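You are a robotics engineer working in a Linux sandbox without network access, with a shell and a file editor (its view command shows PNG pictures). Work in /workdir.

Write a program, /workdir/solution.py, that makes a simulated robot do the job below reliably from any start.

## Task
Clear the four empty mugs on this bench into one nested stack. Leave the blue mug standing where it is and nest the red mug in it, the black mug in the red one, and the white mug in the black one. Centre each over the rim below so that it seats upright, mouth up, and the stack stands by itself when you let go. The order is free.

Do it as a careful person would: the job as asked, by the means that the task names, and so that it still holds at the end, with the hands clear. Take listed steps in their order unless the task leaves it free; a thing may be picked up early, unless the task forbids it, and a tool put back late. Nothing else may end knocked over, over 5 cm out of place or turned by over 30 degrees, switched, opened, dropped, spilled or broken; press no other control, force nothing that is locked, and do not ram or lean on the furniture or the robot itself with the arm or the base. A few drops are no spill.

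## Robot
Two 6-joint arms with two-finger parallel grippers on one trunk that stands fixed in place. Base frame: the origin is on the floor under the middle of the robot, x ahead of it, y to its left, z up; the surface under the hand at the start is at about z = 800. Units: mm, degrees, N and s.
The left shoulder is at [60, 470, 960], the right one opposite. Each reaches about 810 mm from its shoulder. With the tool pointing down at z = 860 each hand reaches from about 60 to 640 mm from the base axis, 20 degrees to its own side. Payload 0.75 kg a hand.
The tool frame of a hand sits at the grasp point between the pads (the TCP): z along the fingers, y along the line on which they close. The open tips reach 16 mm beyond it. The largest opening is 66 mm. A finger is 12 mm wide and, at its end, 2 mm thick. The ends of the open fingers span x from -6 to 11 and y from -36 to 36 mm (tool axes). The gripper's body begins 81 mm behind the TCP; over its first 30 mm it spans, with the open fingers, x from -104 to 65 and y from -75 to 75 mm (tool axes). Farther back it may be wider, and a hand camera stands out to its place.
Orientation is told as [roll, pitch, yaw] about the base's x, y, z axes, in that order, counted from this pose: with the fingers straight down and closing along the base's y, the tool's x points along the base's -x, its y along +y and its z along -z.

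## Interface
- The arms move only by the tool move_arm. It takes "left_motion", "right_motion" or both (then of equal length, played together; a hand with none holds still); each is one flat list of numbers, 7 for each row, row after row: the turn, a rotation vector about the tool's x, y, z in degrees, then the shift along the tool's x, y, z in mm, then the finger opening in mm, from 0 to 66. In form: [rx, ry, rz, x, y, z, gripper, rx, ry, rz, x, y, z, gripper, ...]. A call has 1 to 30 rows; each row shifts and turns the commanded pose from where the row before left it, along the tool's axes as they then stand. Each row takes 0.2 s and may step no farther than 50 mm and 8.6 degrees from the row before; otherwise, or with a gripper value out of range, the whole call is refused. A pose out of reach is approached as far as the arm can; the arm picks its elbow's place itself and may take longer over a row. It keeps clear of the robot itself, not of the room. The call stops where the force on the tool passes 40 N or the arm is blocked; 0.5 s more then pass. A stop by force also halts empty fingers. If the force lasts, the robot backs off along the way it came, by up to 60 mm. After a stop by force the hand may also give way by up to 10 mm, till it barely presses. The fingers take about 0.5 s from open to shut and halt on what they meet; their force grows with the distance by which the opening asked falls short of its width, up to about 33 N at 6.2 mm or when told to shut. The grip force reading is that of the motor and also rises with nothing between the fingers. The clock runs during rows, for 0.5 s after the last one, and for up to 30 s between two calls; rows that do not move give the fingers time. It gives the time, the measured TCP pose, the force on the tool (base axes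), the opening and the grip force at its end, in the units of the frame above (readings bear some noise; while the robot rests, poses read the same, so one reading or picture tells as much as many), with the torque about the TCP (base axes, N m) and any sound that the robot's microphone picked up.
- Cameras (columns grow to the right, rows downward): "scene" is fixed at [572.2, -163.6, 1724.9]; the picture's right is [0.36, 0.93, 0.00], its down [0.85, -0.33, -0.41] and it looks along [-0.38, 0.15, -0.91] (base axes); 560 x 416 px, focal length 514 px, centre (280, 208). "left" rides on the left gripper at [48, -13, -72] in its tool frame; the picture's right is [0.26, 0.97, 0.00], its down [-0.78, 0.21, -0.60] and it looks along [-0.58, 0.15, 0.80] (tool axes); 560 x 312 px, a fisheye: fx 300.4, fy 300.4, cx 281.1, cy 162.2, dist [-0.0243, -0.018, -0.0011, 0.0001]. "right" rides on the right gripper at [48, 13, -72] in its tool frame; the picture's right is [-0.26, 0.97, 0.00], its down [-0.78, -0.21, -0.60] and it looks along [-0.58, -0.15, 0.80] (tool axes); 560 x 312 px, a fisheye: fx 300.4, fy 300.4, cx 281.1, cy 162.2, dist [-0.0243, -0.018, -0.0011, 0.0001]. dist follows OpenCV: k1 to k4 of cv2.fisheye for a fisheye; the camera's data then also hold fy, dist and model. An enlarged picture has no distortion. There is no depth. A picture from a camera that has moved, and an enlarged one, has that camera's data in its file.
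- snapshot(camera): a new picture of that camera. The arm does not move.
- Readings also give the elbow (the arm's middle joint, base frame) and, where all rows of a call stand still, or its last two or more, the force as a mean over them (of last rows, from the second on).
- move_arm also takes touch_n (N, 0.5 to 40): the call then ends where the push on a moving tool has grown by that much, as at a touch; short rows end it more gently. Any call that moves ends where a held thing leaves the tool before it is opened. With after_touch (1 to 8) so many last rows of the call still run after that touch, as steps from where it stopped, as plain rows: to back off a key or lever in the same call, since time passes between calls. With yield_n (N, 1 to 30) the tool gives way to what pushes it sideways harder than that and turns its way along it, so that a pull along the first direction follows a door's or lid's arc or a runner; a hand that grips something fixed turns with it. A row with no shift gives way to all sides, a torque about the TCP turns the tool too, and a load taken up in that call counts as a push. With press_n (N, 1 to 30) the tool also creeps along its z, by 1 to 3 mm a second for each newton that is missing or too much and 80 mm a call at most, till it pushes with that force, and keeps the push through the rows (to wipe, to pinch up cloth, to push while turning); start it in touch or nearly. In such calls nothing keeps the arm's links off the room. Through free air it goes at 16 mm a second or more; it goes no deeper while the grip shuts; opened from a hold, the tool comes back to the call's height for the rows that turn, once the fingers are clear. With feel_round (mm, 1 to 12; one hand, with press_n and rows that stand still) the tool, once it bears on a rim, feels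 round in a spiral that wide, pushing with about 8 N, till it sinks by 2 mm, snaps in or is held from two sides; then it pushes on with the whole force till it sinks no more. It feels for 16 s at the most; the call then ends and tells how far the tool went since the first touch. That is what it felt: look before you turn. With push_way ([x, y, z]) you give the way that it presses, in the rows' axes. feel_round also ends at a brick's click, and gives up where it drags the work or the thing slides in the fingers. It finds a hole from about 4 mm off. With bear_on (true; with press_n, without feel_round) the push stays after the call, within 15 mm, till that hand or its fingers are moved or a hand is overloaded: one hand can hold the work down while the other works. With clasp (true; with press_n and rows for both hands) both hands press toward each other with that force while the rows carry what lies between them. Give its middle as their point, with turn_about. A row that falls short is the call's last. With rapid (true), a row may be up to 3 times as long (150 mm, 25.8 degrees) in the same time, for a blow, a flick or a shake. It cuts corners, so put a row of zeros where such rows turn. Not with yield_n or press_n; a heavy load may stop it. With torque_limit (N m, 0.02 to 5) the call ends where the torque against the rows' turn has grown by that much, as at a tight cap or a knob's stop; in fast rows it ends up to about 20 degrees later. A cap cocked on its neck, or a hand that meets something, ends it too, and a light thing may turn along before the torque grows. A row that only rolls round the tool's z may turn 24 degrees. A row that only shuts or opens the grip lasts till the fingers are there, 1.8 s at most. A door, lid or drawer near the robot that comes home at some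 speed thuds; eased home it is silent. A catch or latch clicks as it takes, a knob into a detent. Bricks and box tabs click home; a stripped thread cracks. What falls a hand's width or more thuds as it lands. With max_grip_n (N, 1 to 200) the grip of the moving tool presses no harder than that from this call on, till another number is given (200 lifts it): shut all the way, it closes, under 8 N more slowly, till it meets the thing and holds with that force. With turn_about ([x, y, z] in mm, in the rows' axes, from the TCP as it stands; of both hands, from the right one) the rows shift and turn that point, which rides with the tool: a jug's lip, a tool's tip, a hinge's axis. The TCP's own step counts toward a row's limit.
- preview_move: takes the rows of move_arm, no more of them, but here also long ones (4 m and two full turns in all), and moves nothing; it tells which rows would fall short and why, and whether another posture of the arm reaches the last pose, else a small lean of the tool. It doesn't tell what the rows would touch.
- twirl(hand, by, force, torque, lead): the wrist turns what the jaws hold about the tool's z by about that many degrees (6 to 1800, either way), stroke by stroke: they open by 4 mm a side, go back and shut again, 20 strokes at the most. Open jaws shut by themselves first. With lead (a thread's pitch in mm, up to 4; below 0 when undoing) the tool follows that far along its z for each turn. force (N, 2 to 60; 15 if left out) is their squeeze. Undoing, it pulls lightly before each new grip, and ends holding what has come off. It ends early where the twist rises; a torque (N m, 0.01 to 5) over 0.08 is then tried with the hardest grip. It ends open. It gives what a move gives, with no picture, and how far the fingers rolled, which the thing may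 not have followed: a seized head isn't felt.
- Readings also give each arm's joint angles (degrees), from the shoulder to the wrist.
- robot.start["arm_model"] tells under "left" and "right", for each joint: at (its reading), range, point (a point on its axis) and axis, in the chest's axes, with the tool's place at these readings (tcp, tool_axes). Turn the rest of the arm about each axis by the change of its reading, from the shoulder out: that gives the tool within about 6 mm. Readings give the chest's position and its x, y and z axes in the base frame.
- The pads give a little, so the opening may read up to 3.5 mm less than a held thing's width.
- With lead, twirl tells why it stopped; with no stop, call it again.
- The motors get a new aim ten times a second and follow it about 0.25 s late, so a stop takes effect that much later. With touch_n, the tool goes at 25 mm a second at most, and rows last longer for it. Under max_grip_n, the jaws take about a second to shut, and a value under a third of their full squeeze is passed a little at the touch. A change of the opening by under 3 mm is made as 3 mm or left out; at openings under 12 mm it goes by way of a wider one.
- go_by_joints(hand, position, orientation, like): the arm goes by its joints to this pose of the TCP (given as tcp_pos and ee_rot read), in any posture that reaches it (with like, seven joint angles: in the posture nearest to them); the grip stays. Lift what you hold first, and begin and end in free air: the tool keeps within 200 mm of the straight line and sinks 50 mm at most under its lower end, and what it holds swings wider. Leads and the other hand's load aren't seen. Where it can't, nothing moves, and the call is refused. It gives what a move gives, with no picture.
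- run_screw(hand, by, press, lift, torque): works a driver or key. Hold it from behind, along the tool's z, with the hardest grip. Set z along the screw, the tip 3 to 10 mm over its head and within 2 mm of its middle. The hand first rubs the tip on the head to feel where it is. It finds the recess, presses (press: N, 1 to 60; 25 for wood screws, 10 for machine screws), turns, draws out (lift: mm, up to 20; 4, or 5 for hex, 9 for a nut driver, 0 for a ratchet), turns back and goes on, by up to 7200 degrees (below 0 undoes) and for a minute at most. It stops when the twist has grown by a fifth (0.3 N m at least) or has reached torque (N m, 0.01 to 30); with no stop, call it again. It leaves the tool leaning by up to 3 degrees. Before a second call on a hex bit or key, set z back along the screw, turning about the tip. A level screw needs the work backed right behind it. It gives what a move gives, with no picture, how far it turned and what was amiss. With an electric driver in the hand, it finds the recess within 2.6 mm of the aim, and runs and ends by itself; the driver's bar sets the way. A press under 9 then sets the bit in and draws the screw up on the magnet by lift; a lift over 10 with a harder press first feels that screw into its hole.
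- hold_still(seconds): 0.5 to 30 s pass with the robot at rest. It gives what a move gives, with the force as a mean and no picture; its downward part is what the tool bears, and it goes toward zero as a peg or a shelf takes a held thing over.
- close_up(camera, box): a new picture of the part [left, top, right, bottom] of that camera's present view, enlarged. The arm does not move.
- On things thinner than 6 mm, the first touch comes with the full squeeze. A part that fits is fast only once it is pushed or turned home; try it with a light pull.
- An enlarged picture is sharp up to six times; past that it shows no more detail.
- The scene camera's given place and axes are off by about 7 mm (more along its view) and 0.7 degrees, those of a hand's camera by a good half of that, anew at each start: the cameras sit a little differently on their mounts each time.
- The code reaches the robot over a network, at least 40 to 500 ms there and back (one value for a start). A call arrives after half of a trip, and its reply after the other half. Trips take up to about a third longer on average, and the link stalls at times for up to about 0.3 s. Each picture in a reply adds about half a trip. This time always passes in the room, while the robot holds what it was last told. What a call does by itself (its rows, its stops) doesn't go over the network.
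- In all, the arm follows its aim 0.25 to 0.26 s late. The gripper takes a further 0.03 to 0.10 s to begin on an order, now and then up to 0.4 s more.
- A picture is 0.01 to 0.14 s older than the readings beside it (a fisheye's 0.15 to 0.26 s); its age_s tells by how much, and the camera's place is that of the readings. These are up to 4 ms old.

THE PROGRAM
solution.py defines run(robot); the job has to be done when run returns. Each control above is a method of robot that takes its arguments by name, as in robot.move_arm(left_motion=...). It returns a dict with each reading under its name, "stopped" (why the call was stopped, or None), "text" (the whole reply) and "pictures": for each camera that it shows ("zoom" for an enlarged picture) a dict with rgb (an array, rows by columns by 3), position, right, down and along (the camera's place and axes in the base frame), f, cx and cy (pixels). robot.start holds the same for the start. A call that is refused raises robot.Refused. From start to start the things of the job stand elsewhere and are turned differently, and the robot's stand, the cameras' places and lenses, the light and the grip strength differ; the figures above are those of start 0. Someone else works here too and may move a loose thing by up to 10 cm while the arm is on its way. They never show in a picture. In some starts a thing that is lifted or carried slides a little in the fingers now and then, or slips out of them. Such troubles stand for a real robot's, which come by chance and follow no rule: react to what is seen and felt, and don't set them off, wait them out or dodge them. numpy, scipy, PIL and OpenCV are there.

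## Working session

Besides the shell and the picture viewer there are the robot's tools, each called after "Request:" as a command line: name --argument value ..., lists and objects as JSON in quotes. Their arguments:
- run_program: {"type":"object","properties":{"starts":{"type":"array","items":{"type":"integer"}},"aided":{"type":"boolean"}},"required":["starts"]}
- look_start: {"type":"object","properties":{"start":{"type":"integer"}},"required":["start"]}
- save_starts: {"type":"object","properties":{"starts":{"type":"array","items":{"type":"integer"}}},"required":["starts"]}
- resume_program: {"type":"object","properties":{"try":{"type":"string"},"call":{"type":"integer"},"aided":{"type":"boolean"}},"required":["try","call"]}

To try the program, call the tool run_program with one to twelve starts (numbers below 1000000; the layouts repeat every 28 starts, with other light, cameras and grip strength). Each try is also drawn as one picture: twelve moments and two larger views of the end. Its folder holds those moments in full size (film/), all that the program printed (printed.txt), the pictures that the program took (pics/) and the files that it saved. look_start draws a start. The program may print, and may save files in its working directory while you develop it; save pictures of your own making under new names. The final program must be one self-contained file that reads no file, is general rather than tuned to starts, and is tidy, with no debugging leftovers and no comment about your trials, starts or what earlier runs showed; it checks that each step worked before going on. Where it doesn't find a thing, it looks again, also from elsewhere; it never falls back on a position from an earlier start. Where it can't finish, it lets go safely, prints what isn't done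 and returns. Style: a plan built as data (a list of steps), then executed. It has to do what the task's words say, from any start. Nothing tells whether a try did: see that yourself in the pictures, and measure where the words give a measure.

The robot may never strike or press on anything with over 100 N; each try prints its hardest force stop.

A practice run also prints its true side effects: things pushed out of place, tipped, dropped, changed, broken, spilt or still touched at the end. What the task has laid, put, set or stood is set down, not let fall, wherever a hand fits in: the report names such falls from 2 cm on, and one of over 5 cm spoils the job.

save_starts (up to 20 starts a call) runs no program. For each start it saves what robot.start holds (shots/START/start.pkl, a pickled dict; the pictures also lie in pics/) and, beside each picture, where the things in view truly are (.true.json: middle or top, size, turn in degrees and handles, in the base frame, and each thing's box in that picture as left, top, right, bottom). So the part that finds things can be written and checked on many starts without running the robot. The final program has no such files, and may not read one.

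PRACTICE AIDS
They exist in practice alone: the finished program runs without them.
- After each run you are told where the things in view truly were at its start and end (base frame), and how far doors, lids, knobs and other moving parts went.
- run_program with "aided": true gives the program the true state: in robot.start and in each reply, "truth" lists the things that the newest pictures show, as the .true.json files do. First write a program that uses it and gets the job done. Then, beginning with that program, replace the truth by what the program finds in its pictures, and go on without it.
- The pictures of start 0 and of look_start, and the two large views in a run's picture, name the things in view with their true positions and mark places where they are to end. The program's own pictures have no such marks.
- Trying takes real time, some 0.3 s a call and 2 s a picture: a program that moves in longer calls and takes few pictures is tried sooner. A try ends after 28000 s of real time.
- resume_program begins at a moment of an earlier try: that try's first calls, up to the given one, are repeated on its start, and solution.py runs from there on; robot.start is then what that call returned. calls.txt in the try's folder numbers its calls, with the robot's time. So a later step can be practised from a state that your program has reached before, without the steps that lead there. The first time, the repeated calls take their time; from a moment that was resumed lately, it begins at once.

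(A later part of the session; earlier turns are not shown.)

```bash
cd /workdir; ls; wc -l parts/*.py dev/*.py; cat parts/00_head.py parts/10_vision.py
```

```text
__pycache__
dev
parts
pics
runs
shots
solution.py
start0
    94 parts/00_head.py
   212 parts/10_vision.py
    89 parts/15_mugs.py
    72 parts/17_fallen.py
   279 parts/20_arm.py
   288 parts/30_plan.py
   146 parts/35_bench.py
   336 parts/40_job.py
    24 dev/bench.py
    13 dev/bench2.py
    17 dev/creep.py
    18 dev/drop.py
    19 dev/exp1.py
    35 dev/exp2.py
    15 dev/fails.py
    45 dev/fingers.py
    26 dev/fingers2.py
    49 dev/hook.py
    39 dev/kin_test.py
    18 dev/mkbench.py
    20 dev/mkbench2.py
    14 dev/mont.py
    13 dev/pics.py
    33 dev/plantest.py
    53 dev/probe_base.py
    19 dev/replay.py
     7 dev/sub.py
    33 dev/t8.py
    30 dev/vt.py
  2056 total
"""Nest the red, the black and the white mug on the blue one.

One hand pinches a mug's rim and carries it over the stack.  The camera of the other hand
measures both rims and steers the mug until it is centred, upright and seated.
Lengths are in mm, angles in degrees, places in the base frame.
"""
import itertools
import math
from dataclasses import dataclass, replace

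import cv2
import numpy as np
from scipy.ndimage import gaussian_filter1d, map_coordinates, maximum_filter
from scipy.spatial.transform import Rotation

ORDER = ("blue", "red", "black", "white")       # the finished stack, from the bench up

BENCH = 800.0
MUG_HEIGHT = 95.0
MUG_RADIUS = 40.0
LIP = 2.25                                      # half the wall: radius of the rounded lip
WALL_RADIUS = MUG_RADIUS - LIP
FOOT_RADIUS = 34.5
GLAZE_RADIUS = 38.3                             # where the cream lining meets the colour
# The outer wall and the handle's middle line: distance from the mug's axis, depth below the rim.
FLANK = np.linspace([39.6, 9.0], [38.3, 78.0], 24)
HANDLE_ARCH = np.array([[47, 13], [50, 12.5], [53, 13], [56, 14], [59, 15.5], [62, 18],
                        [65, 21], [68, 25], [70, 30]], float)
HANDLE_LOOP = np.array([[40, 15], *HANDLE_ARCH, [73, 40], [72, 51], [66, 63], [56, 71], [40, 75]])
# How a mug can come to rest: its tilt, the height of its middle, its handle's turn from underneath.
RESTS = ((0.0, 47.5, 0.0), (43.0, 60.0, 0.0), (90.0, 39.0, 65.0), (90.0, 39.0, -65.0))
FALLEN = 20.0                                   # a mug tilted by more than this is not standing
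SEAT_DEPTH = 4.5                                # of a nested foot below the rim that holds it
PITCH = MUG_HEIGHT - SEAT_DEPTH
LEVELS = BENCH + MUG_HEIGHT + PITCH * np.arange(len(ORDER))     # of the rims in the stack

UP = np.array([0.0, 0.0, 1.0])


class Setback(Exception):
    """A step did not work out; the job goes on from a fresh look at the bench."""


# ---------------------------------------------------------------- geometry

def unit(v):
    return v / np.linalg.norm(v, axis=-1, keepdims=True)


def level(azimuth):
    """Horizontal unit vector(s) at an azimuth."""
    a = np.radians(azimuth)
    return np.stack([np.cos(a), np.sin(a), np.zeros_like(a)], axis=-1)


def azimuth_of(v):
    return math.degrees(math.atan2(v[1], v[0]))


def wrap(angle):
    return (angle + 180.0) % 360.0 - 180.0


def spin(axis, angle):
    """Rotation matrix (or matrices) about the x, y or z axis, numbered 0, 1, 2."""
    a = np.radians(angle)
    i, j = (axis + 1) % 3, (axis + 2) % 3
    m = np.zeros(np.shape(a) + (3, 3))
    m[..., axis, axis] = 1.0
    m[..., i, i] = m[..., j, j] = np.cos(a)
    m[..., j, i] = np.sin(a)
    m[..., i, j] = -np.sin(a)
    return m


def angle_between(a, b):
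    return math.degrees(math.atan2(np.linalg.norm(np.cross(a, b)), a @ b))


def turn_onto(a, b):
    """The smallest rotation (or rotations) that takes direction a to direction b."""
    normal = np.cross(a, b)
    sine = np.linalg.norm(normal, axis=-1, keepdims=True)
    turn = normal / (sine + 1e-12) * np.arctan2(sine, np.sum(a * b, axis=-1, keepdims=True))
    return Rotation.from_rotvec(turn.reshape(-1, 3)).as_matrix().reshape(*turn.shape, 3)


def spokes(axis, count):
    """Unit vectors evenly spread round an axis."""
    first = unit(np.cross(axis, np.eye(3)[np.argmin(np.abs(axis))]))
    a = np.linspace(0.0, 2 * math.pi, count, endpoint=False)[:, None]
    return np.cos(a) * first + np.sin(a) * np.cross(axis, first)


# ---------------------------------------------------------------- seeing

class View:
    """A picture together with the camera that took it, which lies `off` its given place."""

    def __init__(self, picture, off=0.0):
        self.data, self.off = picture, off
        self.rgb = np.asarray(picture["rgb"], np.float32)
        self.pale = self.rgb.min(axis=2)        # high on cream and white, low on every colour
        self.eye = np.array(picture["position"], float) + off
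        axes = [picture[name] for name in ("right", "down", "along")]
        self.axes = Rotation.from_matrix(axes).as_matrix()

    def project(self, points):
        d = self.data
        local = (np.asarray(points) - self.eye) @ self.axes.T
        if d.get("dist") is None:
            flat = local[..., :2] / np.maximum(local[..., 2:], 1e-6)
        else:
            out = np.maximum(np.linalg.norm(local[..., :2], axis=-1, keepdims=True), 1e-9)
            t = np.arctan2(out, local[..., 2:])
            t = t * (1 + sum(k * t ** (2 * i + 2) for i, k in enumerate(d["dist"])))
            flat = local[..., :2] * t / out
        return flat * [d["f"], d.get("fy", d["f"])] + [d["cx"] - 0.5, d["cy"] - 0.5]

    def scale(self, point):
        """Pixels per mm at a point."""
        return self.data["f"] / np.linalg.norm(point - self.eye)

    def shows(self, pixels):
        height, width = self.pale.shape
        return np.all((pixels > 1) & (pixels < [width - 2, height - 2]), axis=-1)

    @staticmethod
    def sample(image, pixels):
        if image.ndim == 3:
            return np.stack([View.sample(image[..., c], pixels) for c in range(image.shape[2])],
                            axis=-1)
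        return map_coordinates(image, [pixels[..., 1], pixels[..., 0]], order=1, mode="nearest")


@dataclass
class Rim:
    """The mouth of a mug: its middle, its axis, and the share of its outline that was seen."""
    centre: np.ndarray
    axis: np.ndarray
    seen: float = 0.0

    @property
    def foot(self):
        return self.centre - MUG_HEIGHT * self.axis


@dataclass
class Mug:
    """A mug's rim, and the azimuth that its handle has when the mug is stood upright."""
    rim: Rim
    handle: float

    @classmethod
    def resting(cls, place, azimuth, rest):
        """A mug with its middle over a place, tipped toward an azimuth in one of the RESTS."""
        tilt, height, roll = rest
        axis = spin(2, azimuth) @ spin(1, tilt) @ UP
        middle = np.array([*place[:2], BENCH + height])
        return cls(Rim(middle + MUG_HEIGHT / 2 * axis, axis), azimuth + roll)

    @property
    def middle(self):
        return (self.rim.centre + self.rim.foot) / 2

    @property
    def tilt(self):
        return angle_between(self.rim.axis, UP)

    @property
    def storey(self):
        """0 on the bench, 1 in a mug on the bench, and so on."""
        return int(np.argmin(np.abs(LEVELS - self.rim.centre[2])))

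    def on_handle(self, points):
        """Points in the handle's plane, given as distance from the axis and depth."""
        out = turn_onto(UP, self.rim.axis) @ level(self.handle)
        return self.rim.centre + np.asarray(points) @ [out, -self.rim.axis]

    def handle_balls(self):
        return np.array([[*point, 20.0] for point in self.on_handle([(57, 28), (57, 55)])])


def sharp_edges(view, centre, axis, radial, white):
    """Points on a mug's edges, the way in which the picture pales at each, and which are sharp.

    A coloured mug shows the border of its lining.  A white one has no such border, so the
    outlines of the rounded lip serve, the outer one behind and the inner one in front, and
    after these points come those on the outline of its body.
    """
    ring = centre + (WALL_RADIUS * radial - LIP * axis if white else GLAZE_RADIUS * radial)
    sight = unit(view.eye - ring)
    rise, facing = sight @ axis, np.sum(sight * radial, axis=1)
    outward = unit(rise[:, None] * radial - facing[:, None] * axis)
    if not white:
        return ring, -outward, np.full(len(ring), True)
    across = np.cross(axis, view.eye - centre)
    cosine = min(MUG_RADIUS / np.linalg.norm(across), 1.0)
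    flanks = np.array([cosine * unit(np.cross(across, axis))
                       + sign * math.sqrt(1 - cosine ** 2) * unit(across) for sign in (1, -1)])
    body = centre + FLANK[:, :1] * flanks[:, None] - FLANK[:, 1:] * axis
    return (np.vstack([ring + LIP * outward, ring - LIP * outward, *body]),
            np.vstack([-outward, outward, -flanks.repeat(len(FLANK), axis=0)]),
            np.hstack([facing < 0.4 * rise, facing > -0.3 * rise, np.full(2 * len(FLANK), True)]))


def inward_normals(pixels):
    """Normals of a closed outline in the picture, pointing to its inside."""
    along = np.roll(pixels, -1, axis=0) - np.roll(pixels, 1, axis=0)
    normals = unit(np.stack([-along[:, 1], along[:, 0]], axis=1))
    return normals * np.sign(np.sum(normals * (pixels.mean(axis=0) - pixels)))


def fit_rim(view, guess, white, reach=3.0, tilt_doubt=10.0):
    """Pull a rim onto the edges in the picture that lie within `reach` of its outline."""
    scale = view.scale(guess.centre)
    blur = max(0.8, 0.2 * scale)
    doubt = np.array([40.0] * 3 + [math.radians(tilt_doubt)] * 2)
    swing = spokes(guess.axis, 4)[:2]
    start_radial = spokes(guess.axis, 144)
    state = np.zeros(5)

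    def placed(s):
        turn = Rotation.from_rotvec(s[3:] @ swing)
        return guess.centre + s[:3], turn.apply(guess.axis), turn.apply(start_radial)

    def outline(s):
        return view.project(sharp_edges(view, *placed(s), white)[0])

    for width in np.maximum(np.geomspace(reach, 0.45, 6) * scale, 1.0):
        points, paling, sharp = sharp_edges(view, *placed(state), white)
        pixels = view.project(points)
        normals = unit(view.project(points + 0.1 * paling) - pixels)
        steps = np.arange(-2 * width - 3, 2 * width + 3.01, 0.5)
        across = pixels[:, None] + steps[None, :, None] * normals[:, None]
        sideways = 0.4 * scale * normals[:, None, ::-1] * [1, -1]
        profile = sum(view.sample(view.pale, across + k * sideways) for k in (-1, 0, 1)) / 3
        slope = 2 * gaussian_filter1d(profile, 2 * blur, axis=1, order=1)
        before, here, after = slope[:, :-2], slope[:, 1:-1], slope[:, 2:]
        peaks = np.where((here >= before) & (here > after), np.maximum(here, 0), 0)
        best = np.argmax(peaks * np.exp(-0.5 * (steps[1:-1] / width) ** 2), axis=1)
        at = np.arange(len(best)), best
        bend = np.minimum(before[at] - 2 * here[at] + after[at], -1e-6)
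        offset = steps[1:-1][best] + 0.25 * (before[at] - after[at]) / bend
        strength = np.clip((peaks[at] * blur - 2.0) / 6.0, 0, 4) * (sharp & view.shows(pixels))

        deltas = np.diag([0.1] * 3 + [0.002] * 2)
        jacobian = np.stack([np.sum((outline(state + d) - pixels) * normals, axis=1) / d.sum()
                             for d in deltas], axis=1)
        jacobian[np.abs(jacobian * deltas.diagonal()).max(axis=1) > 0.3 * scale] = 0
        change = np.zeros(5)
        for limit in np.geomspace(2.0, 0.8, 6) * width:
            miss = offset - jacobian @ change
            weight = strength * np.maximum(1 - (miss / limit) ** 2, 0) ** 2
            weighted = jacobian.T * weight / (0.3 * scale) ** 2
            change = np.linalg.solve(weighted @ jacobian + np.diag(doubt ** -2),
                                     weighted @ offset - state / doubt ** 2)
        state = state + change
    on_line = (np.abs(offset - jacobian @ change) < max(0.3 * scale, 0.6)) & (strength > 0.3)
    rings = on_line[:len(start_radial) * (1 + white)].reshape(-1, len(start_radial))
    return Rim(*placed(state)[:2], float(rings.any(axis=0).mean()))


def rim_guesses(view, guess, spread, tilt, count=4):
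    """The likeliest places of a pale ring within `spread` and `tilt` of a guess."""
    cell = 1.5
    shrink = 1 / max(cell * view.scale(guess.centre), 1.0)
    small = cv2.resize(np.sqrt(view.pale), None, fx=shrink, fy=shrink,
                       interpolation=cv2.INTER_AREA)
    small = cv2.GaussianBlur(small, (0, 0), 0.8)
    slope = np.stack(np.gradient(small)[::-1], axis=-1)
    slope /= np.linalg.norm(slope, axis=-1, keepdims=True) + 0.5
    sight = guess.centre - view.eye
    sides = spokes(unit(sight), 4)[:2]
    to_pixels = (view.project(guess.centre + sides) - view.project(guess.centre)) * shrink
    span = int(spread * np.abs(to_pixels).max()) + 1
    pad = span + 1
    slope = np.pad(slope, ((2 * pad, 2 * pad), (2 * pad, 2 * pad), (0, 0)))
    swing = spokes(guess.axis, 4)[:2]
    tilts = np.radians(np.linspace(-tilt, tilt, 2 * math.ceil(tilt / 5) + 1))
    stretch = min(spread / np.linalg.norm(sight), 0.2)
    depths = np.linspace(-stretch, stretch, 2 * math.ceil(stretch / 0.05) + 1)

    shapes, scores = [], []
    for depth, a, b in itertools.product(depths, tilts, tilts):
        centre = guess.centre + depth * sight
        axis = unit(guess.axis + a * swing[0] + b * swing[1])
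        pixels = view.project(centre + (GLAZE_RADIUS + 0.5) * spokes(axis, 40))
        normals = inward_normals(pixels)
        cells = np.round((pixels + 0.5) * shrink - 0.5).astype(int)
        cells = np.clip(cells, -pad, np.array(small.shape[::-1]) + pad - 1) + 2 * pad
        score = sum(slope[y - span:y + span + 1, x - span:x + span + 1] @ n
                    for (x, y), n in zip(cells, normals))
        shapes.append((centre, axis))
        scores.append(score)
    scores = np.array(scores)
    best = scores.max(axis=0)
    rows, columns = np.nonzero(best == maximum_filter(best, 5))
    guesses = []
    for k in np.argsort(-best[rows, columns])[:count]:
        centre, axis = shapes[np.argmax(scores[:, rows[k], columns[k]])]
        shift = np.linalg.solve(to_pixels.T, [columns[k] - span, rows[k] - span]) @ sides
        guesses.append(Rim(centre + shift, axis))
    return guesses
```

```bash
cd /workdir; cat parts/15_mugs.py parts/17_fallen.py
```

```text
def colour_of(view, rim):
    """The colour of the glaze round a rim, judged against the pale lining beside it."""
    rim = fit_rim(view, rim, white=False, tilt_doubt=1.0)
    radial = spokes(rim.axis, 72)
    facing = radial @ unit(view.eye - rim.centre)

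    def ring(offset, where):
        pixels = view.project(rim.centre + (GLAZE_RADIUS + offset) * radial[where])
        return np.median(view.sample(view.rgb, pixels), axis=0) + 1.0

    flanks = np.abs(facing) < 0.3
    lining = ring(-1.4, flanks)
    red, green, blue = ring(1.0, facing > -0.1) / lining
    if red > 1.7 * green:
        return "red"
    if blue > 1.4 * red:
        return "blue"
    if facing.max() > 0.6:
        wall = rim.centre + GLAZE_RADIUS * radial[facing > 0.6 * facing.max()] - 30 * rim.axis
        shade = np.median(view.sample(view.pale, view.project(wall))) / lining.min()
        return "white" if shade > 0.1 else "black"
    hollow = ring(-6.5, flanks).min()
    broad_lip = ring(-3.3, flanks).min() - hollow > 0.4 * (lining.min() - hollow)
    return "white" if broad_lip else "black"


def find_rim(view, guess, colour, spread, tilt=10.0, least=0.5):
    """The best seen rim near a guess, or None."""
    if view is None:
        return None
    starts = [guess, *rim_guesses(view, guess, spread, tilt)]
    rims = [fit_rim(view, start, colour == "white") for start in starts]
    rims = [rim for rim in rims if rim.seen >= least
            and np.linalg.norm(rim.centre - guess.centre) < 1.5 * spread + 10]
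    return max(rims, key=lambda rim: rim.seen, default=None)


def handle_azimuth(view, rim):
    """The direction in which both edges of the handle's arch show, seen from above."""
    turns = np.arange(0.0, 360.0, 2.0)
    tipped = turn_onto(UP, rim.axis)
    out, aside = (level(turns + by)[:, None] @ tipped.T for by in (0, 90))
    arch = rim.centre + HANDLE_ARCH[:, :1] * out - HANDLE_ARCH[:, 1:] * rim.axis
    along = unit(np.gradient(arch, axis=1))
    across = unit(np.cross(along, view.eye - arch))
    sideways = np.sum(across * aside, axis=-1, keepdims=True)
    half_width = np.sqrt(4.5 ** 2 + (7.0 ** 2 - 4.5 ** 2) * sideways ** 2)
    shade = np.log(cv2.GaussianBlur(view.rgb, (0, 0), 0.8) + 15)

    def edge(sign):
        offsets = np.arange(-2.4, 2.5, 0.6)[:, None, None, None]
        strip = view.sample(shade, view.project(arch + sign * (half_width + offsets) * across))
        step = np.linalg.norm(strip[2:] - strip[:-2], axis=-1).max(axis=0)
        return (step / (step + 0.25)).mean(axis=1)

    return float(turns[np.argmax(gaussian_filter1d(edge(1) * edge(-1), 1.0, mode="wrap"))])


def bench_grid(height, cell):
    """Points in rows and columns over the part of the bench where a mug may be."""
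    xs, ys = np.meshgrid(np.arange(170, 700, cell), np.arange(-560, 560, cell), indexing="ij")
    return np.dstack([xs, ys, np.full_like(xs, height)])


def ring_places(view, heights):
    """Middles of level pale rings at these heights over the bench, the clearest first."""
    cell = 2.0
    around = np.stack(np.meshgrid(*[np.arange(-23, 24) * cell] * 2, indexing="ij"), axis=-1)
    radius = np.linalg.norm(around, axis=-1, keepdims=True) + 1e-6
    kernel = -around / radius * np.exp(-0.5 * ((radius - GLAZE_RADIUS - 1) / 1.2) ** 2)
    kernel /= np.linalg.norm(kernel, axis=-1).sum()
    found = []
    for height in heights:
        grid = bench_grid(height, cell)
        pixels = view.project(grid)
        plan = cv2.GaussianBlur(np.sqrt(view.sample(view.pale, pixels)), (0, 0), 0.6)
        slope = np.stack(np.gradient(plan), axis=-1) * view.shows(pixels)[..., None]
        slope /= np.linalg.norm(slope, axis=-1, keepdims=True) + 0.4
        score = sum(cv2.filter2D(slope[..., k], -1, kernel[..., k]) for k in (0, 1))
        for i, j in zip(*np.nonzero((score == maximum_filter(score, 15)) & (score > 0.17))):
            found.append((score[i, j], grid[i, j]))
    places = []
    for _, place in sorted(found, key=lambda f: -f[0]):
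        if all(np.linalg.norm(view.project(place) - view.project(p)) > 35 * view.scale(p)
               for p in places):
            places.append(place)
    return places[:8]


def edge_field(image, faint):
    """Edges as vectors of twice their angle, so that either side may be the paler one."""
    down, right = np.gradient(np.atleast_3d(cv2.GaussianBlur(image, (0, 0), 0.8)), axis=(0, 1))
    field = np.dstack([(right ** 2 - down ** 2).sum(axis=2), (2 * right * down).sum(axis=2)])
    return field / (np.linalg.norm(field, axis=2, keepdims=True) + faint)


def drawing(view, mug, shrink):
    """The edge field of a mug's outline and near end in a shrunken picture, and its corner."""
    rim, radial = mug.rim, spokes(mug.rim.axis, 24)
    mouth, sole = rim.centre + GLAZE_RADIUS * radial, rim.foot + FOOT_RADIUS * radial
    body = np.vstack([rim.centre - LIP * rim.axis + MUG_RADIUS * radial, mouth, sole,
                      rim.foot + 5 * rim.axis + FLANK[-1, 0] * radial])
    end = mouth if rim.axis @ (view.eye - mug.middle) > 0 else sole
    parts = [(view.project(part) + 0.5) * shrink for part in (body, end, mug.on_handle(HANDLE_LOOP))]
    corner = np.vstack(parts).min(axis=0).astype(int) - 6
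    size = np.vstack(parts).max(axis=0).astype(int) + 7 - corner
    body, end, handle = (np.int32(4 * (part - corner)) for part in parts)
    mask = np.zeros(4 * size[::-1], np.float32)
    cv2.fillConvexPoly(mask, cv2.convexHull(body), 1.0)
    cv2.polylines(mask, [handle], False, 1.0, round(36 * shrink * view.scale(mug.middle)))
    cv2.fillConvexPoly(mask, cv2.convexHull(end), 2.0)
    field = edge_field(cv2.resize(mask, size, interpolation=cv2.INTER_AREA), 0.1)
    return field / np.linalg.norm(field, axis=2).sum(), corner


def match_rest(view, place, spread, azimuths):
    """The resting mug near a place that fits the picture best; `seen` tells how well."""
    place = np.array([*place[:2], BENCH + MUG_RADIUS])
    shrink = min(0.6 / view.scale(place), 1.0)
    field = edge_field(cv2.resize(np.sqrt(view.rgb), None, fx=shrink, fy=shrink,
                                  interpolation=cv2.INTER_AREA), 0.04)
    to_pixels = (view.project(place + np.eye(3)[:2]) - view.project(place)) * shrink
    span, pad = int(spread * np.abs(to_pixels).max()) + 1, 200
    field = np.pad(field, ((pad, pad), (pad, pad), (0, 0)))
    best = None
    for azimuth, rest in itertools.product(azimuths, RESTS):
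        outline, corner = drawing(view, Mug.resting(place, azimuth, rest), shrink)
        (left, top), (height, width) = corner + pad - span, outline.shape[:2]
        window = field[top:top + height + 2 * span, left:left + width + 2 * span]
        _, fit, _, at = cv2.minMaxLoc(cv2.matchTemplate(window, outline, cv2.TM_CCORR))
        if best is None or fit > best.rim.seen:
            best = Mug.resting(place[:2] + np.linalg.solve(to_pixels.T, np.subtract(at, span)),
                              azimuth, rest)
            best.rim.seen = fit
    return best


def changed_places(view, earlier):
    """Places on the bench where something of a mug's size has come or gone between two pictures."""
    now, then = (np.sqrt(cv2.GaussianBlur(v.rgb, (0, 0), 1.0)) for v in (view, earlier))
    grid = bench_grid(BENCH + MUG_RADIUS, 5.0)
    pixels = view.project(grid)
    changed = (view.sample(np.abs(now - then).max(axis=2), pixels) > 1.0) & view.shows(pixels)
    share = cv2.GaussianBlur(np.float32(changed), (0, 0), 5.0)
    return grid[(share == maximum_filter(share, 13)) & (share > 0.3)]


def body_colour(view, mug):
    """The colour of a fallen mug, judged against the bench round it."""
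    near_side = unit(np.cross(mug.rim.axis, np.cross(view.eye - mug.middle, mug.rim.axis)))
    body = mug.middle + MUG_RADIUS * near_side + 15 * spokes(near_side, 24)
    glaze, bench = (np.median(view.sample(view.rgb, view.project(points)), axis=0) + 1.0
                    for points in (body, mug.middle + 80 * spokes(UP, 48)))
    red, green, blue = glaze / bench
    if red > 1.7 * green:
        return "red"
    if blue > 1.6 * red:
        return "blue"
    return "white" if green > 1.1 else "black"
```

```bash
cd /workdir; cat parts/20_arm.py
```

```text
# ---------------------------------------------------------------- arms

OPEN = 66.0
TOOL_DOWN = np.diag([-1.0, 1.0, -1.0])
# Waist, shoulder, elbow, forearm roll, wrist pitch, wrist roll.  Plans keep within these limits,
# which leave room for corrections before an end stop, the stretched elbow or the straight wrist.
JOINT_LOW = np.array([-120.0, -75.0, 40.0, -120.0, 16.0, -160.0])
JOINT_HIGH = np.array([120.0, 60.0, 155.0, 120.0, 114.0, 160.0])
STRETCHED = 60.0                                # below this elbow angle, friction may read as 40 N
LEAST_FOLD = 47.0                               # below this one, it often does
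# A moving joint trails its command by its sag plus, against the motion, its friction.
JOINT_SAG = np.array([0.0, -0.4, 0.0, 0.0, -0.1, 0.0])
JOINT_FRICTION = np.array([0.17, 0.95, 0.5, 0.3, 0.35, 0.3])
JOINT_NEAR = np.array([0.03, 0.04, 0.05, 0.15, 0.12, 0.2])
# The gripper as balls in the tool's frame; a finger's y counts from the face of its pad.
FINGER_BALLS = [(1, 2, 9, 7), (2, 6, -12, 11), (3, 14, -38, 18), (0, 22, -66, 24)]
HAND_BALLS = [(0, -50, -105, 30), (0, 0, -105, 30), (0, 50, -105, 30), (-75, 0, -102, 34),
              (0, 0, -145, 38), (0, 0, -195, 40)]
# The corners of a finger's outline, as the hand's own camera sees it.
FINGER_OUTLINE = np.array([[14.5, 15.9, -18], [7.8, 0.5, 16], [-1.8, 0.1, 16], [-18.4, 4.1, -35]])


@dataclass
class Pose:
    """Place and axes of a tool; both may hold a whole batch."""
    place: np.ndarray
    axes: np.ndarray

    def shifted(self, by):
        return Pose(self.place + by, self.axes)

    def carry(self, points):
        """Points given in the tool's frame, in the base frame."""
        return self.place[..., None, :] + points @ np.swapaxes(self.axes, -1, -2)

    def __getitem__(self, index):
        return Pose(self.place[index], self.axes[index])


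def between(a, b, step, turn):
    """Even steps from pose a up to pose b, none longer than `step` or `turn`."""
    swing = Rotation.from_matrix(a.axes.T @ b.axes).as_rotvec()
    count = math.ceil(max(np.linalg.norm(b.place - a.place) / step,
                          np.degrees(np.linalg.norm(swing)) / turn, 1.0))
    return [Pose(a.place + share * (b.place - a.place),
                 a.axes @ Rotation.from_rotvec(share * swing).as_matrix())
            for share in np.linspace(0, 1, count + 1)[1:]]


def mount_error(view, tool, opening):
    """How far a hand's camera lies off its given place in the tool's frame, going by its fingers."""
    shade = cv2.GaussianBlur(np.sqrt(view.rgb.max(axis=2)), (0, 0), 1.6)
    slope = np.stack(np.gradient(shade)[::-1], axis=-1)
    slope /= np.linalg.norm(slope, axis=-1, keepdims=True) + 0.25
    edges = [np.linspace(a, b, count) + [0, opening / 2, 0]
             for (a, b), count in zip(itertools.pairwise(FINGER_OUTLINE), (14, 7, 16))]
    points, normals = [], []
    for edge, sign in itertools.product(edges, (1, -1)):
        along = np.gradient(view.project(tool.carry(edge * [1, sign, 1])), axis=0)
        points += list(edge[1:-1] * [1, sign, 1])
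        normals += list(sign * unit(along)[1:-1, ::-1] * [-1, 1])
    best = np.zeros(3)
    for steps in (np.arange(-14.0, 15.0), np.arange(-0.9, 1.0, 0.3)):
        errors = best + np.array(list(itertools.product(steps, repeat=3)))
        pixels = view.project(tool.carry(np.array(points) - errors[:, None]))
        fit = np.sum(view.sample(slope, pixels) * normals, axis=-1).mean(axis=1)
        best = errors[np.argmax(fit)]
    return best if fit.max() > 0.55 else None


class Arm:
    """Kinematics of one arm, and moves that make up for the friction in its joints."""

    def __init__(self, robot, side):
        self.robot, self.side = robot, side
        start = robot.start
        model = start["arm_model"][side]
        shoulder, elbow, wrist = (np.array(model["point"][i]) for i in (1, 3, 5))
        self.shoulder = shoulder + start["chest position"]
        self.upper, self.fore, self.hand = (
            np.linalg.norm(b - a) for a, b in itertools.pairwise(
                (shoulder, elbow, wrist, np.array(model["tcp"]))))
        self.bend = angle_between(UP, elbow - shoulder) * np.sign(
            np.cross(UP, elbow - shoulder) @ model["axis"][1]) - model["at"][1]
        self.range = np.delete(model["range"], 2, axis=0).T + [[1.0], [-1.0]]
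        self.read(start)
        self.command = self.pose
        self.opening = OPEN
        self.routes = 0                         # planned so far: each search takes a new seed
        self.load = ()                          # balls round what it holds, in the tool's frame
        self.sag, self.friction, self.way = JOINT_SAG, JOINT_FRICTION, np.zeros(6)
        camera = View(start["pictures"][side])
        self.camera = Pose(self.pose.axes.T @ (camera.eye - self.pose.place),
                           self.pose.axes.T @ camera.axes.T)
        self.mount = mount_error(camera, self.pose, self.width)

    @property
    def load_axis(self):
        return unit(self.load[0, :3] - self.load[1, :3])

    def read(self, reply):
        turn = Rotation.from_euler("xyz", reply[f"{self.side}_ee_rot"], degrees=True)
        self.pose = Pose(np.array(reply[f"{self.side}_tcp_pos"], float),
                         turn.as_matrix() @ TOOL_DOWN)
        self.joints = self.solve(self.pose)
        self.width = reply[f"{self.side}_width"]

    def links(self, joints):
        """Elbow, wrist and tool pose for joint angles."""
        waist, lift, fold, roll, pitch, twist = np.moveaxis(joints, -1, 0)
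        base = spin(2, waist)
        fore = base @ spin(1, lift + fold)
        axes = fore @ spin(2, roll) @ spin(1, pitch) @ spin(2, twist)
        elbow = self.shoulder + self.upper * (base @ spin(1, lift + self.bend))[..., 2]
        wrist = elbow + self.fore * fore[..., 2]
        return elbow, wrist, Pose(wrist + self.hand * axes[..., 2], axes)

    def tool(self, joints):
        return self.links(joints)[2]

    def balls(self, joints, opening, load=()):
        """Balls (x, y, z, radius) that cover the fingers, the hand, a load and the forearm."""
        elbow, wrist, tool = self.links(joints)
        fingers = [(x, sign * (opening / 2 + y), z, r)
                   for x, y, z, r in FINGER_BALLS for sign in (1, -1)]
        hand = np.array([*fingers, *HAND_BALLS, (*self.camera.place, 20.0), *load])
        forearm = np.stack([wrist + t * (elbow - wrist) for t in (0.2, 0.45, 0.7, 1.0)], axis=-2)
        centres = np.concatenate([tool.carry(hand[:, :3]), forearm], axis=-2)
        radii = np.concatenate([hand[:, 3], [38.0, 38.0, 38.0, 50.0]])
        return np.concatenate([centres, np.broadcast_to(radii[:, None], centres[..., :1].shape)],
                              axis=-1)

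    def solve(self, pose):
        """Joint angles for a tool pose; out of reach, those of the arm nearly stretched."""
        x, y, z = np.moveaxis(pose.place - self.hand * pose.axes[..., 2] - self.shoulder, -1, 0)
        cosine = (x * x + y * y + z * z - self.upper ** 2 - self.fore ** 2) / (
            2 * self.upper * self.fore)
        knee = np.arccos(np.clip(cosine, -1, 0.975))
        waist = np.degrees(np.arctan2(y, x))
        lift = np.degrees(np.arctan2(np.hypot(x, y), z) - np.arctan2(
            self.fore * np.sin(knee), self.upper + self.fore * np.cos(knee))) - self.bend
        fold = np.degrees(knee) + self.bend
        m = np.swapaxes(spin(2, waist) @ spin(1, lift + fold), -1, -2) @ pose.axes
        wrist = np.degrees([np.arctan2(m[..., 1, 2], m[..., 0, 2]),
                            np.arccos(np.clip(m[..., 2, 2], -1, 1)),
                            np.arctan2(m[..., 2, 1], -m[..., 2, 0])])
        return np.stack([waist, lift, fold, *wrist], axis=-1)

    def follow(self, poses):
        """Send the command through the poses, one row each unless a step is too long for that.

        Returns False if a stretched arm was stopped by what may be its own friction.
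        """
        stops = [self.command]
        for pose in poses:
            stops += between(stops[-1], pose, 45.0, 8.0)
        rows = [[*Rotation.from_matrix(a.axes.T @ b.axes).as_rotvec(degrees=True),
                 *(a.axes.T @ (b.place - a.place)), self.opening]
                for a, b in itertools.pairwise(stops)]
        for first in range(0, len(rows), 30):
            motion = [float(v) for row in rows[first:first + 30] for v in row]
            reply = self.robot.move_arm(**{f"{self.side}_motion": motion})
            self.read(reply)
            if reply["stopped"]:
                self.command = self.pose
                if "force" in reply["stopped"] and self.joints[2] < STRETCHED:
                    return False
                raise Setback(f"the {self.side} arm was stopped ({reply['stopped']})")
            if "out of reach" in reply["text"]:
                self.command = self.pose
                self.robot.go_by_joints(hand=self.side, position=reply[f"{self.side}_tcp_pos"],
                                        orientation=reply[f"{self.side}_ee_rot"],
                                        like=reply[f"{self.side}_joint angles"])
                raise Setback(f"the {self.side} arm fell short")
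            self.command = stops[min(first + 30, len(rows))]
        return True

    def trace(self, path):
        """Take the joints along a path, leading each by its sag and friction, and learn those."""
        before = anchor = self.joints
        lead = self.solve(self.command) - before
        way, commands = np.zeros(6), []
        for joints in path:
            due = np.abs(joints - anchor) > JOINT_NEAR
            way = np.where(due, np.sign(joints - anchor), way)
            anchor = np.where(due, joints, anchor)
            lead = np.where(way != 0, self.sag + way * self.friction, lead)
            commands.append(np.clip(np.where(way != 0, joints, anchor) + lead, *self.range))
        if not self.follow([self.tool(q) for q in commands + commands[-1:]]):
            return
        stuck = (np.abs(self.joints - before) < JOINT_NEAR / 2) & (
            way * (path[-1] - self.joints) > JOINT_NEAR)
        trail = commands[-1] - self.joints + 0.1 * way * stuck
        if np.abs(self.joints - before).max() < 20:
            turned = way * self.way < 0
            self.friction = np.clip(self.friction + turned * way * (trail - lead) / 2,
                                    0.4 * JOINT_FRICTION, 1.8 * JOINT_FRICTION)
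        self.sag = np.where(way != 0, np.clip(trail - way * self.friction, -2.0, 2.0), self.sag)
        self.way = np.where(way != 0, way, self.way)

    def travel(self, waypoints, pace=30.0):
        """Move smoothly through joint waypoints, at most `pace` mm a row."""
        if not len(self.load):
            self.sag = JOINT_SAG
        corners = np.array([self.joints, *waypoints])
        path = np.concatenate([corners[:1]] + [np.linspace(a, b, 41)[1:]
                                               for a, b in itertools.pairwise(corners)])
        tools = self.tool(path)
        turns = Rotation.from_matrix(tools.axes)
        effort = np.max([np.linalg.norm(np.diff(tools.place, axis=0), axis=1) / pace,
                         np.degrees((turns[:-1].inv() * turns[1:]).magnitude()) / (0.2 * pace),
                         np.abs(np.diff(path, axis=0)).max(axis=1) / (0.3 * pace)], axis=0)
        done = np.concatenate([[0.0], np.cumsum(effort + 1e-9)])
        count = math.ceil(done[-1]) + 3
        speed = np.minimum(np.minimum(np.arange(1, count + 1), np.arange(count, 0, -1)), 4)
        marks = np.cumsum(speed) / speed.sum() * done[-1]
        self.trace(np.stack([np.interp(marks, done, column) for column in path.T], axis=1))

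    def glide(self, target, pace=8.0):
        """Move the tool along a straight line."""
        self.trace([self.solve(pose) for pose in between(self.pose, target, pace, 2.0)])

    def settle(self, target, near, blocked=np.inf):
        """Glide to a pose until the readings agree with it; returns the distance left.

        If a glide ends farther off than `blocked`, the hand does not push on.
        """
        for _ in range(4):
            self.glide(target)
            turn = Rotation.from_matrix(self.pose.axes.T @ target.axes).magnitude()
            left = np.linalg.norm(target.place - self.pose.place)
            if left > blocked or (left < near and math.degrees(turn) < 0.7 * near):
                break
        return left

    def grip(self, opening):
        self.opening = opening
        still = [0.0] * 6 + [opening]
        reply = self.robot.move_arm(**{f"{self.side}_motion": still * 4})
        self.read(reply)
        if reply["stopped"]:
            self.command = self.pose
            raise Setback(f"the {self.side} hand was stopped ({reply['stopped']})")

    def lean_into_reach(self, pose, pivot):
        """Lean a pose back about a point as far as the arm needs; also returns that angle."""
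        for angle in range(30):
            axes = pose.axes @ spin(1, -angle)
            leaned = Pose(pivot + axes @ pose.axes.T @ (pose.place - pivot), axes)
            if self.solve(leaned)[2] > LEAST_FOLD:
                break
        return leaned, angle

    def look(self):
        picture = self.robot.snapshot(camera=self.side)["pictures"][self.side]
        if self.mount is None:
            self.mount = mount_error(View(picture), self.pose, self.width)
        return View(picture, 0.0 if self.mount is None else self.pose.axes @ self.mount)

    def aimed(self, target, azimuth, dip, distance, roll):
        """Tool pose that puts the target in the middle of this hand's picture."""
        camera = spin(2, azimuth) @ spin(1, 90.0 + dip) @ spin(2, 90.0 + roll)
        axes = camera @ self.camera.axes.T
        place = target - np.asarray(distance)[..., None] * camera[..., 2] - axes @ self.camera.place
        return Pose(place, axes)


def close_up(robot, camera, view, points, margin):
    """An enlarged picture of the points, with a margin in mm round them; None if out of view."""
    points = np.atleast_2d(points)
    pixels, border = view.project(points), margin * view.scale(points.mean(axis=0))
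    if not view.shows(pixels).all():
        return None
    low = np.maximum(pixels.min(axis=0) - border, 0)
    high = np.minimum(pixels.max(axis=0) + border, view.pale.shape[::-1])
    reply = robot.close_up(camera=camera, box=[float(v) for v in (*low, *high)])
    return View(reply["pictures"]["zoom"], view.off)
```

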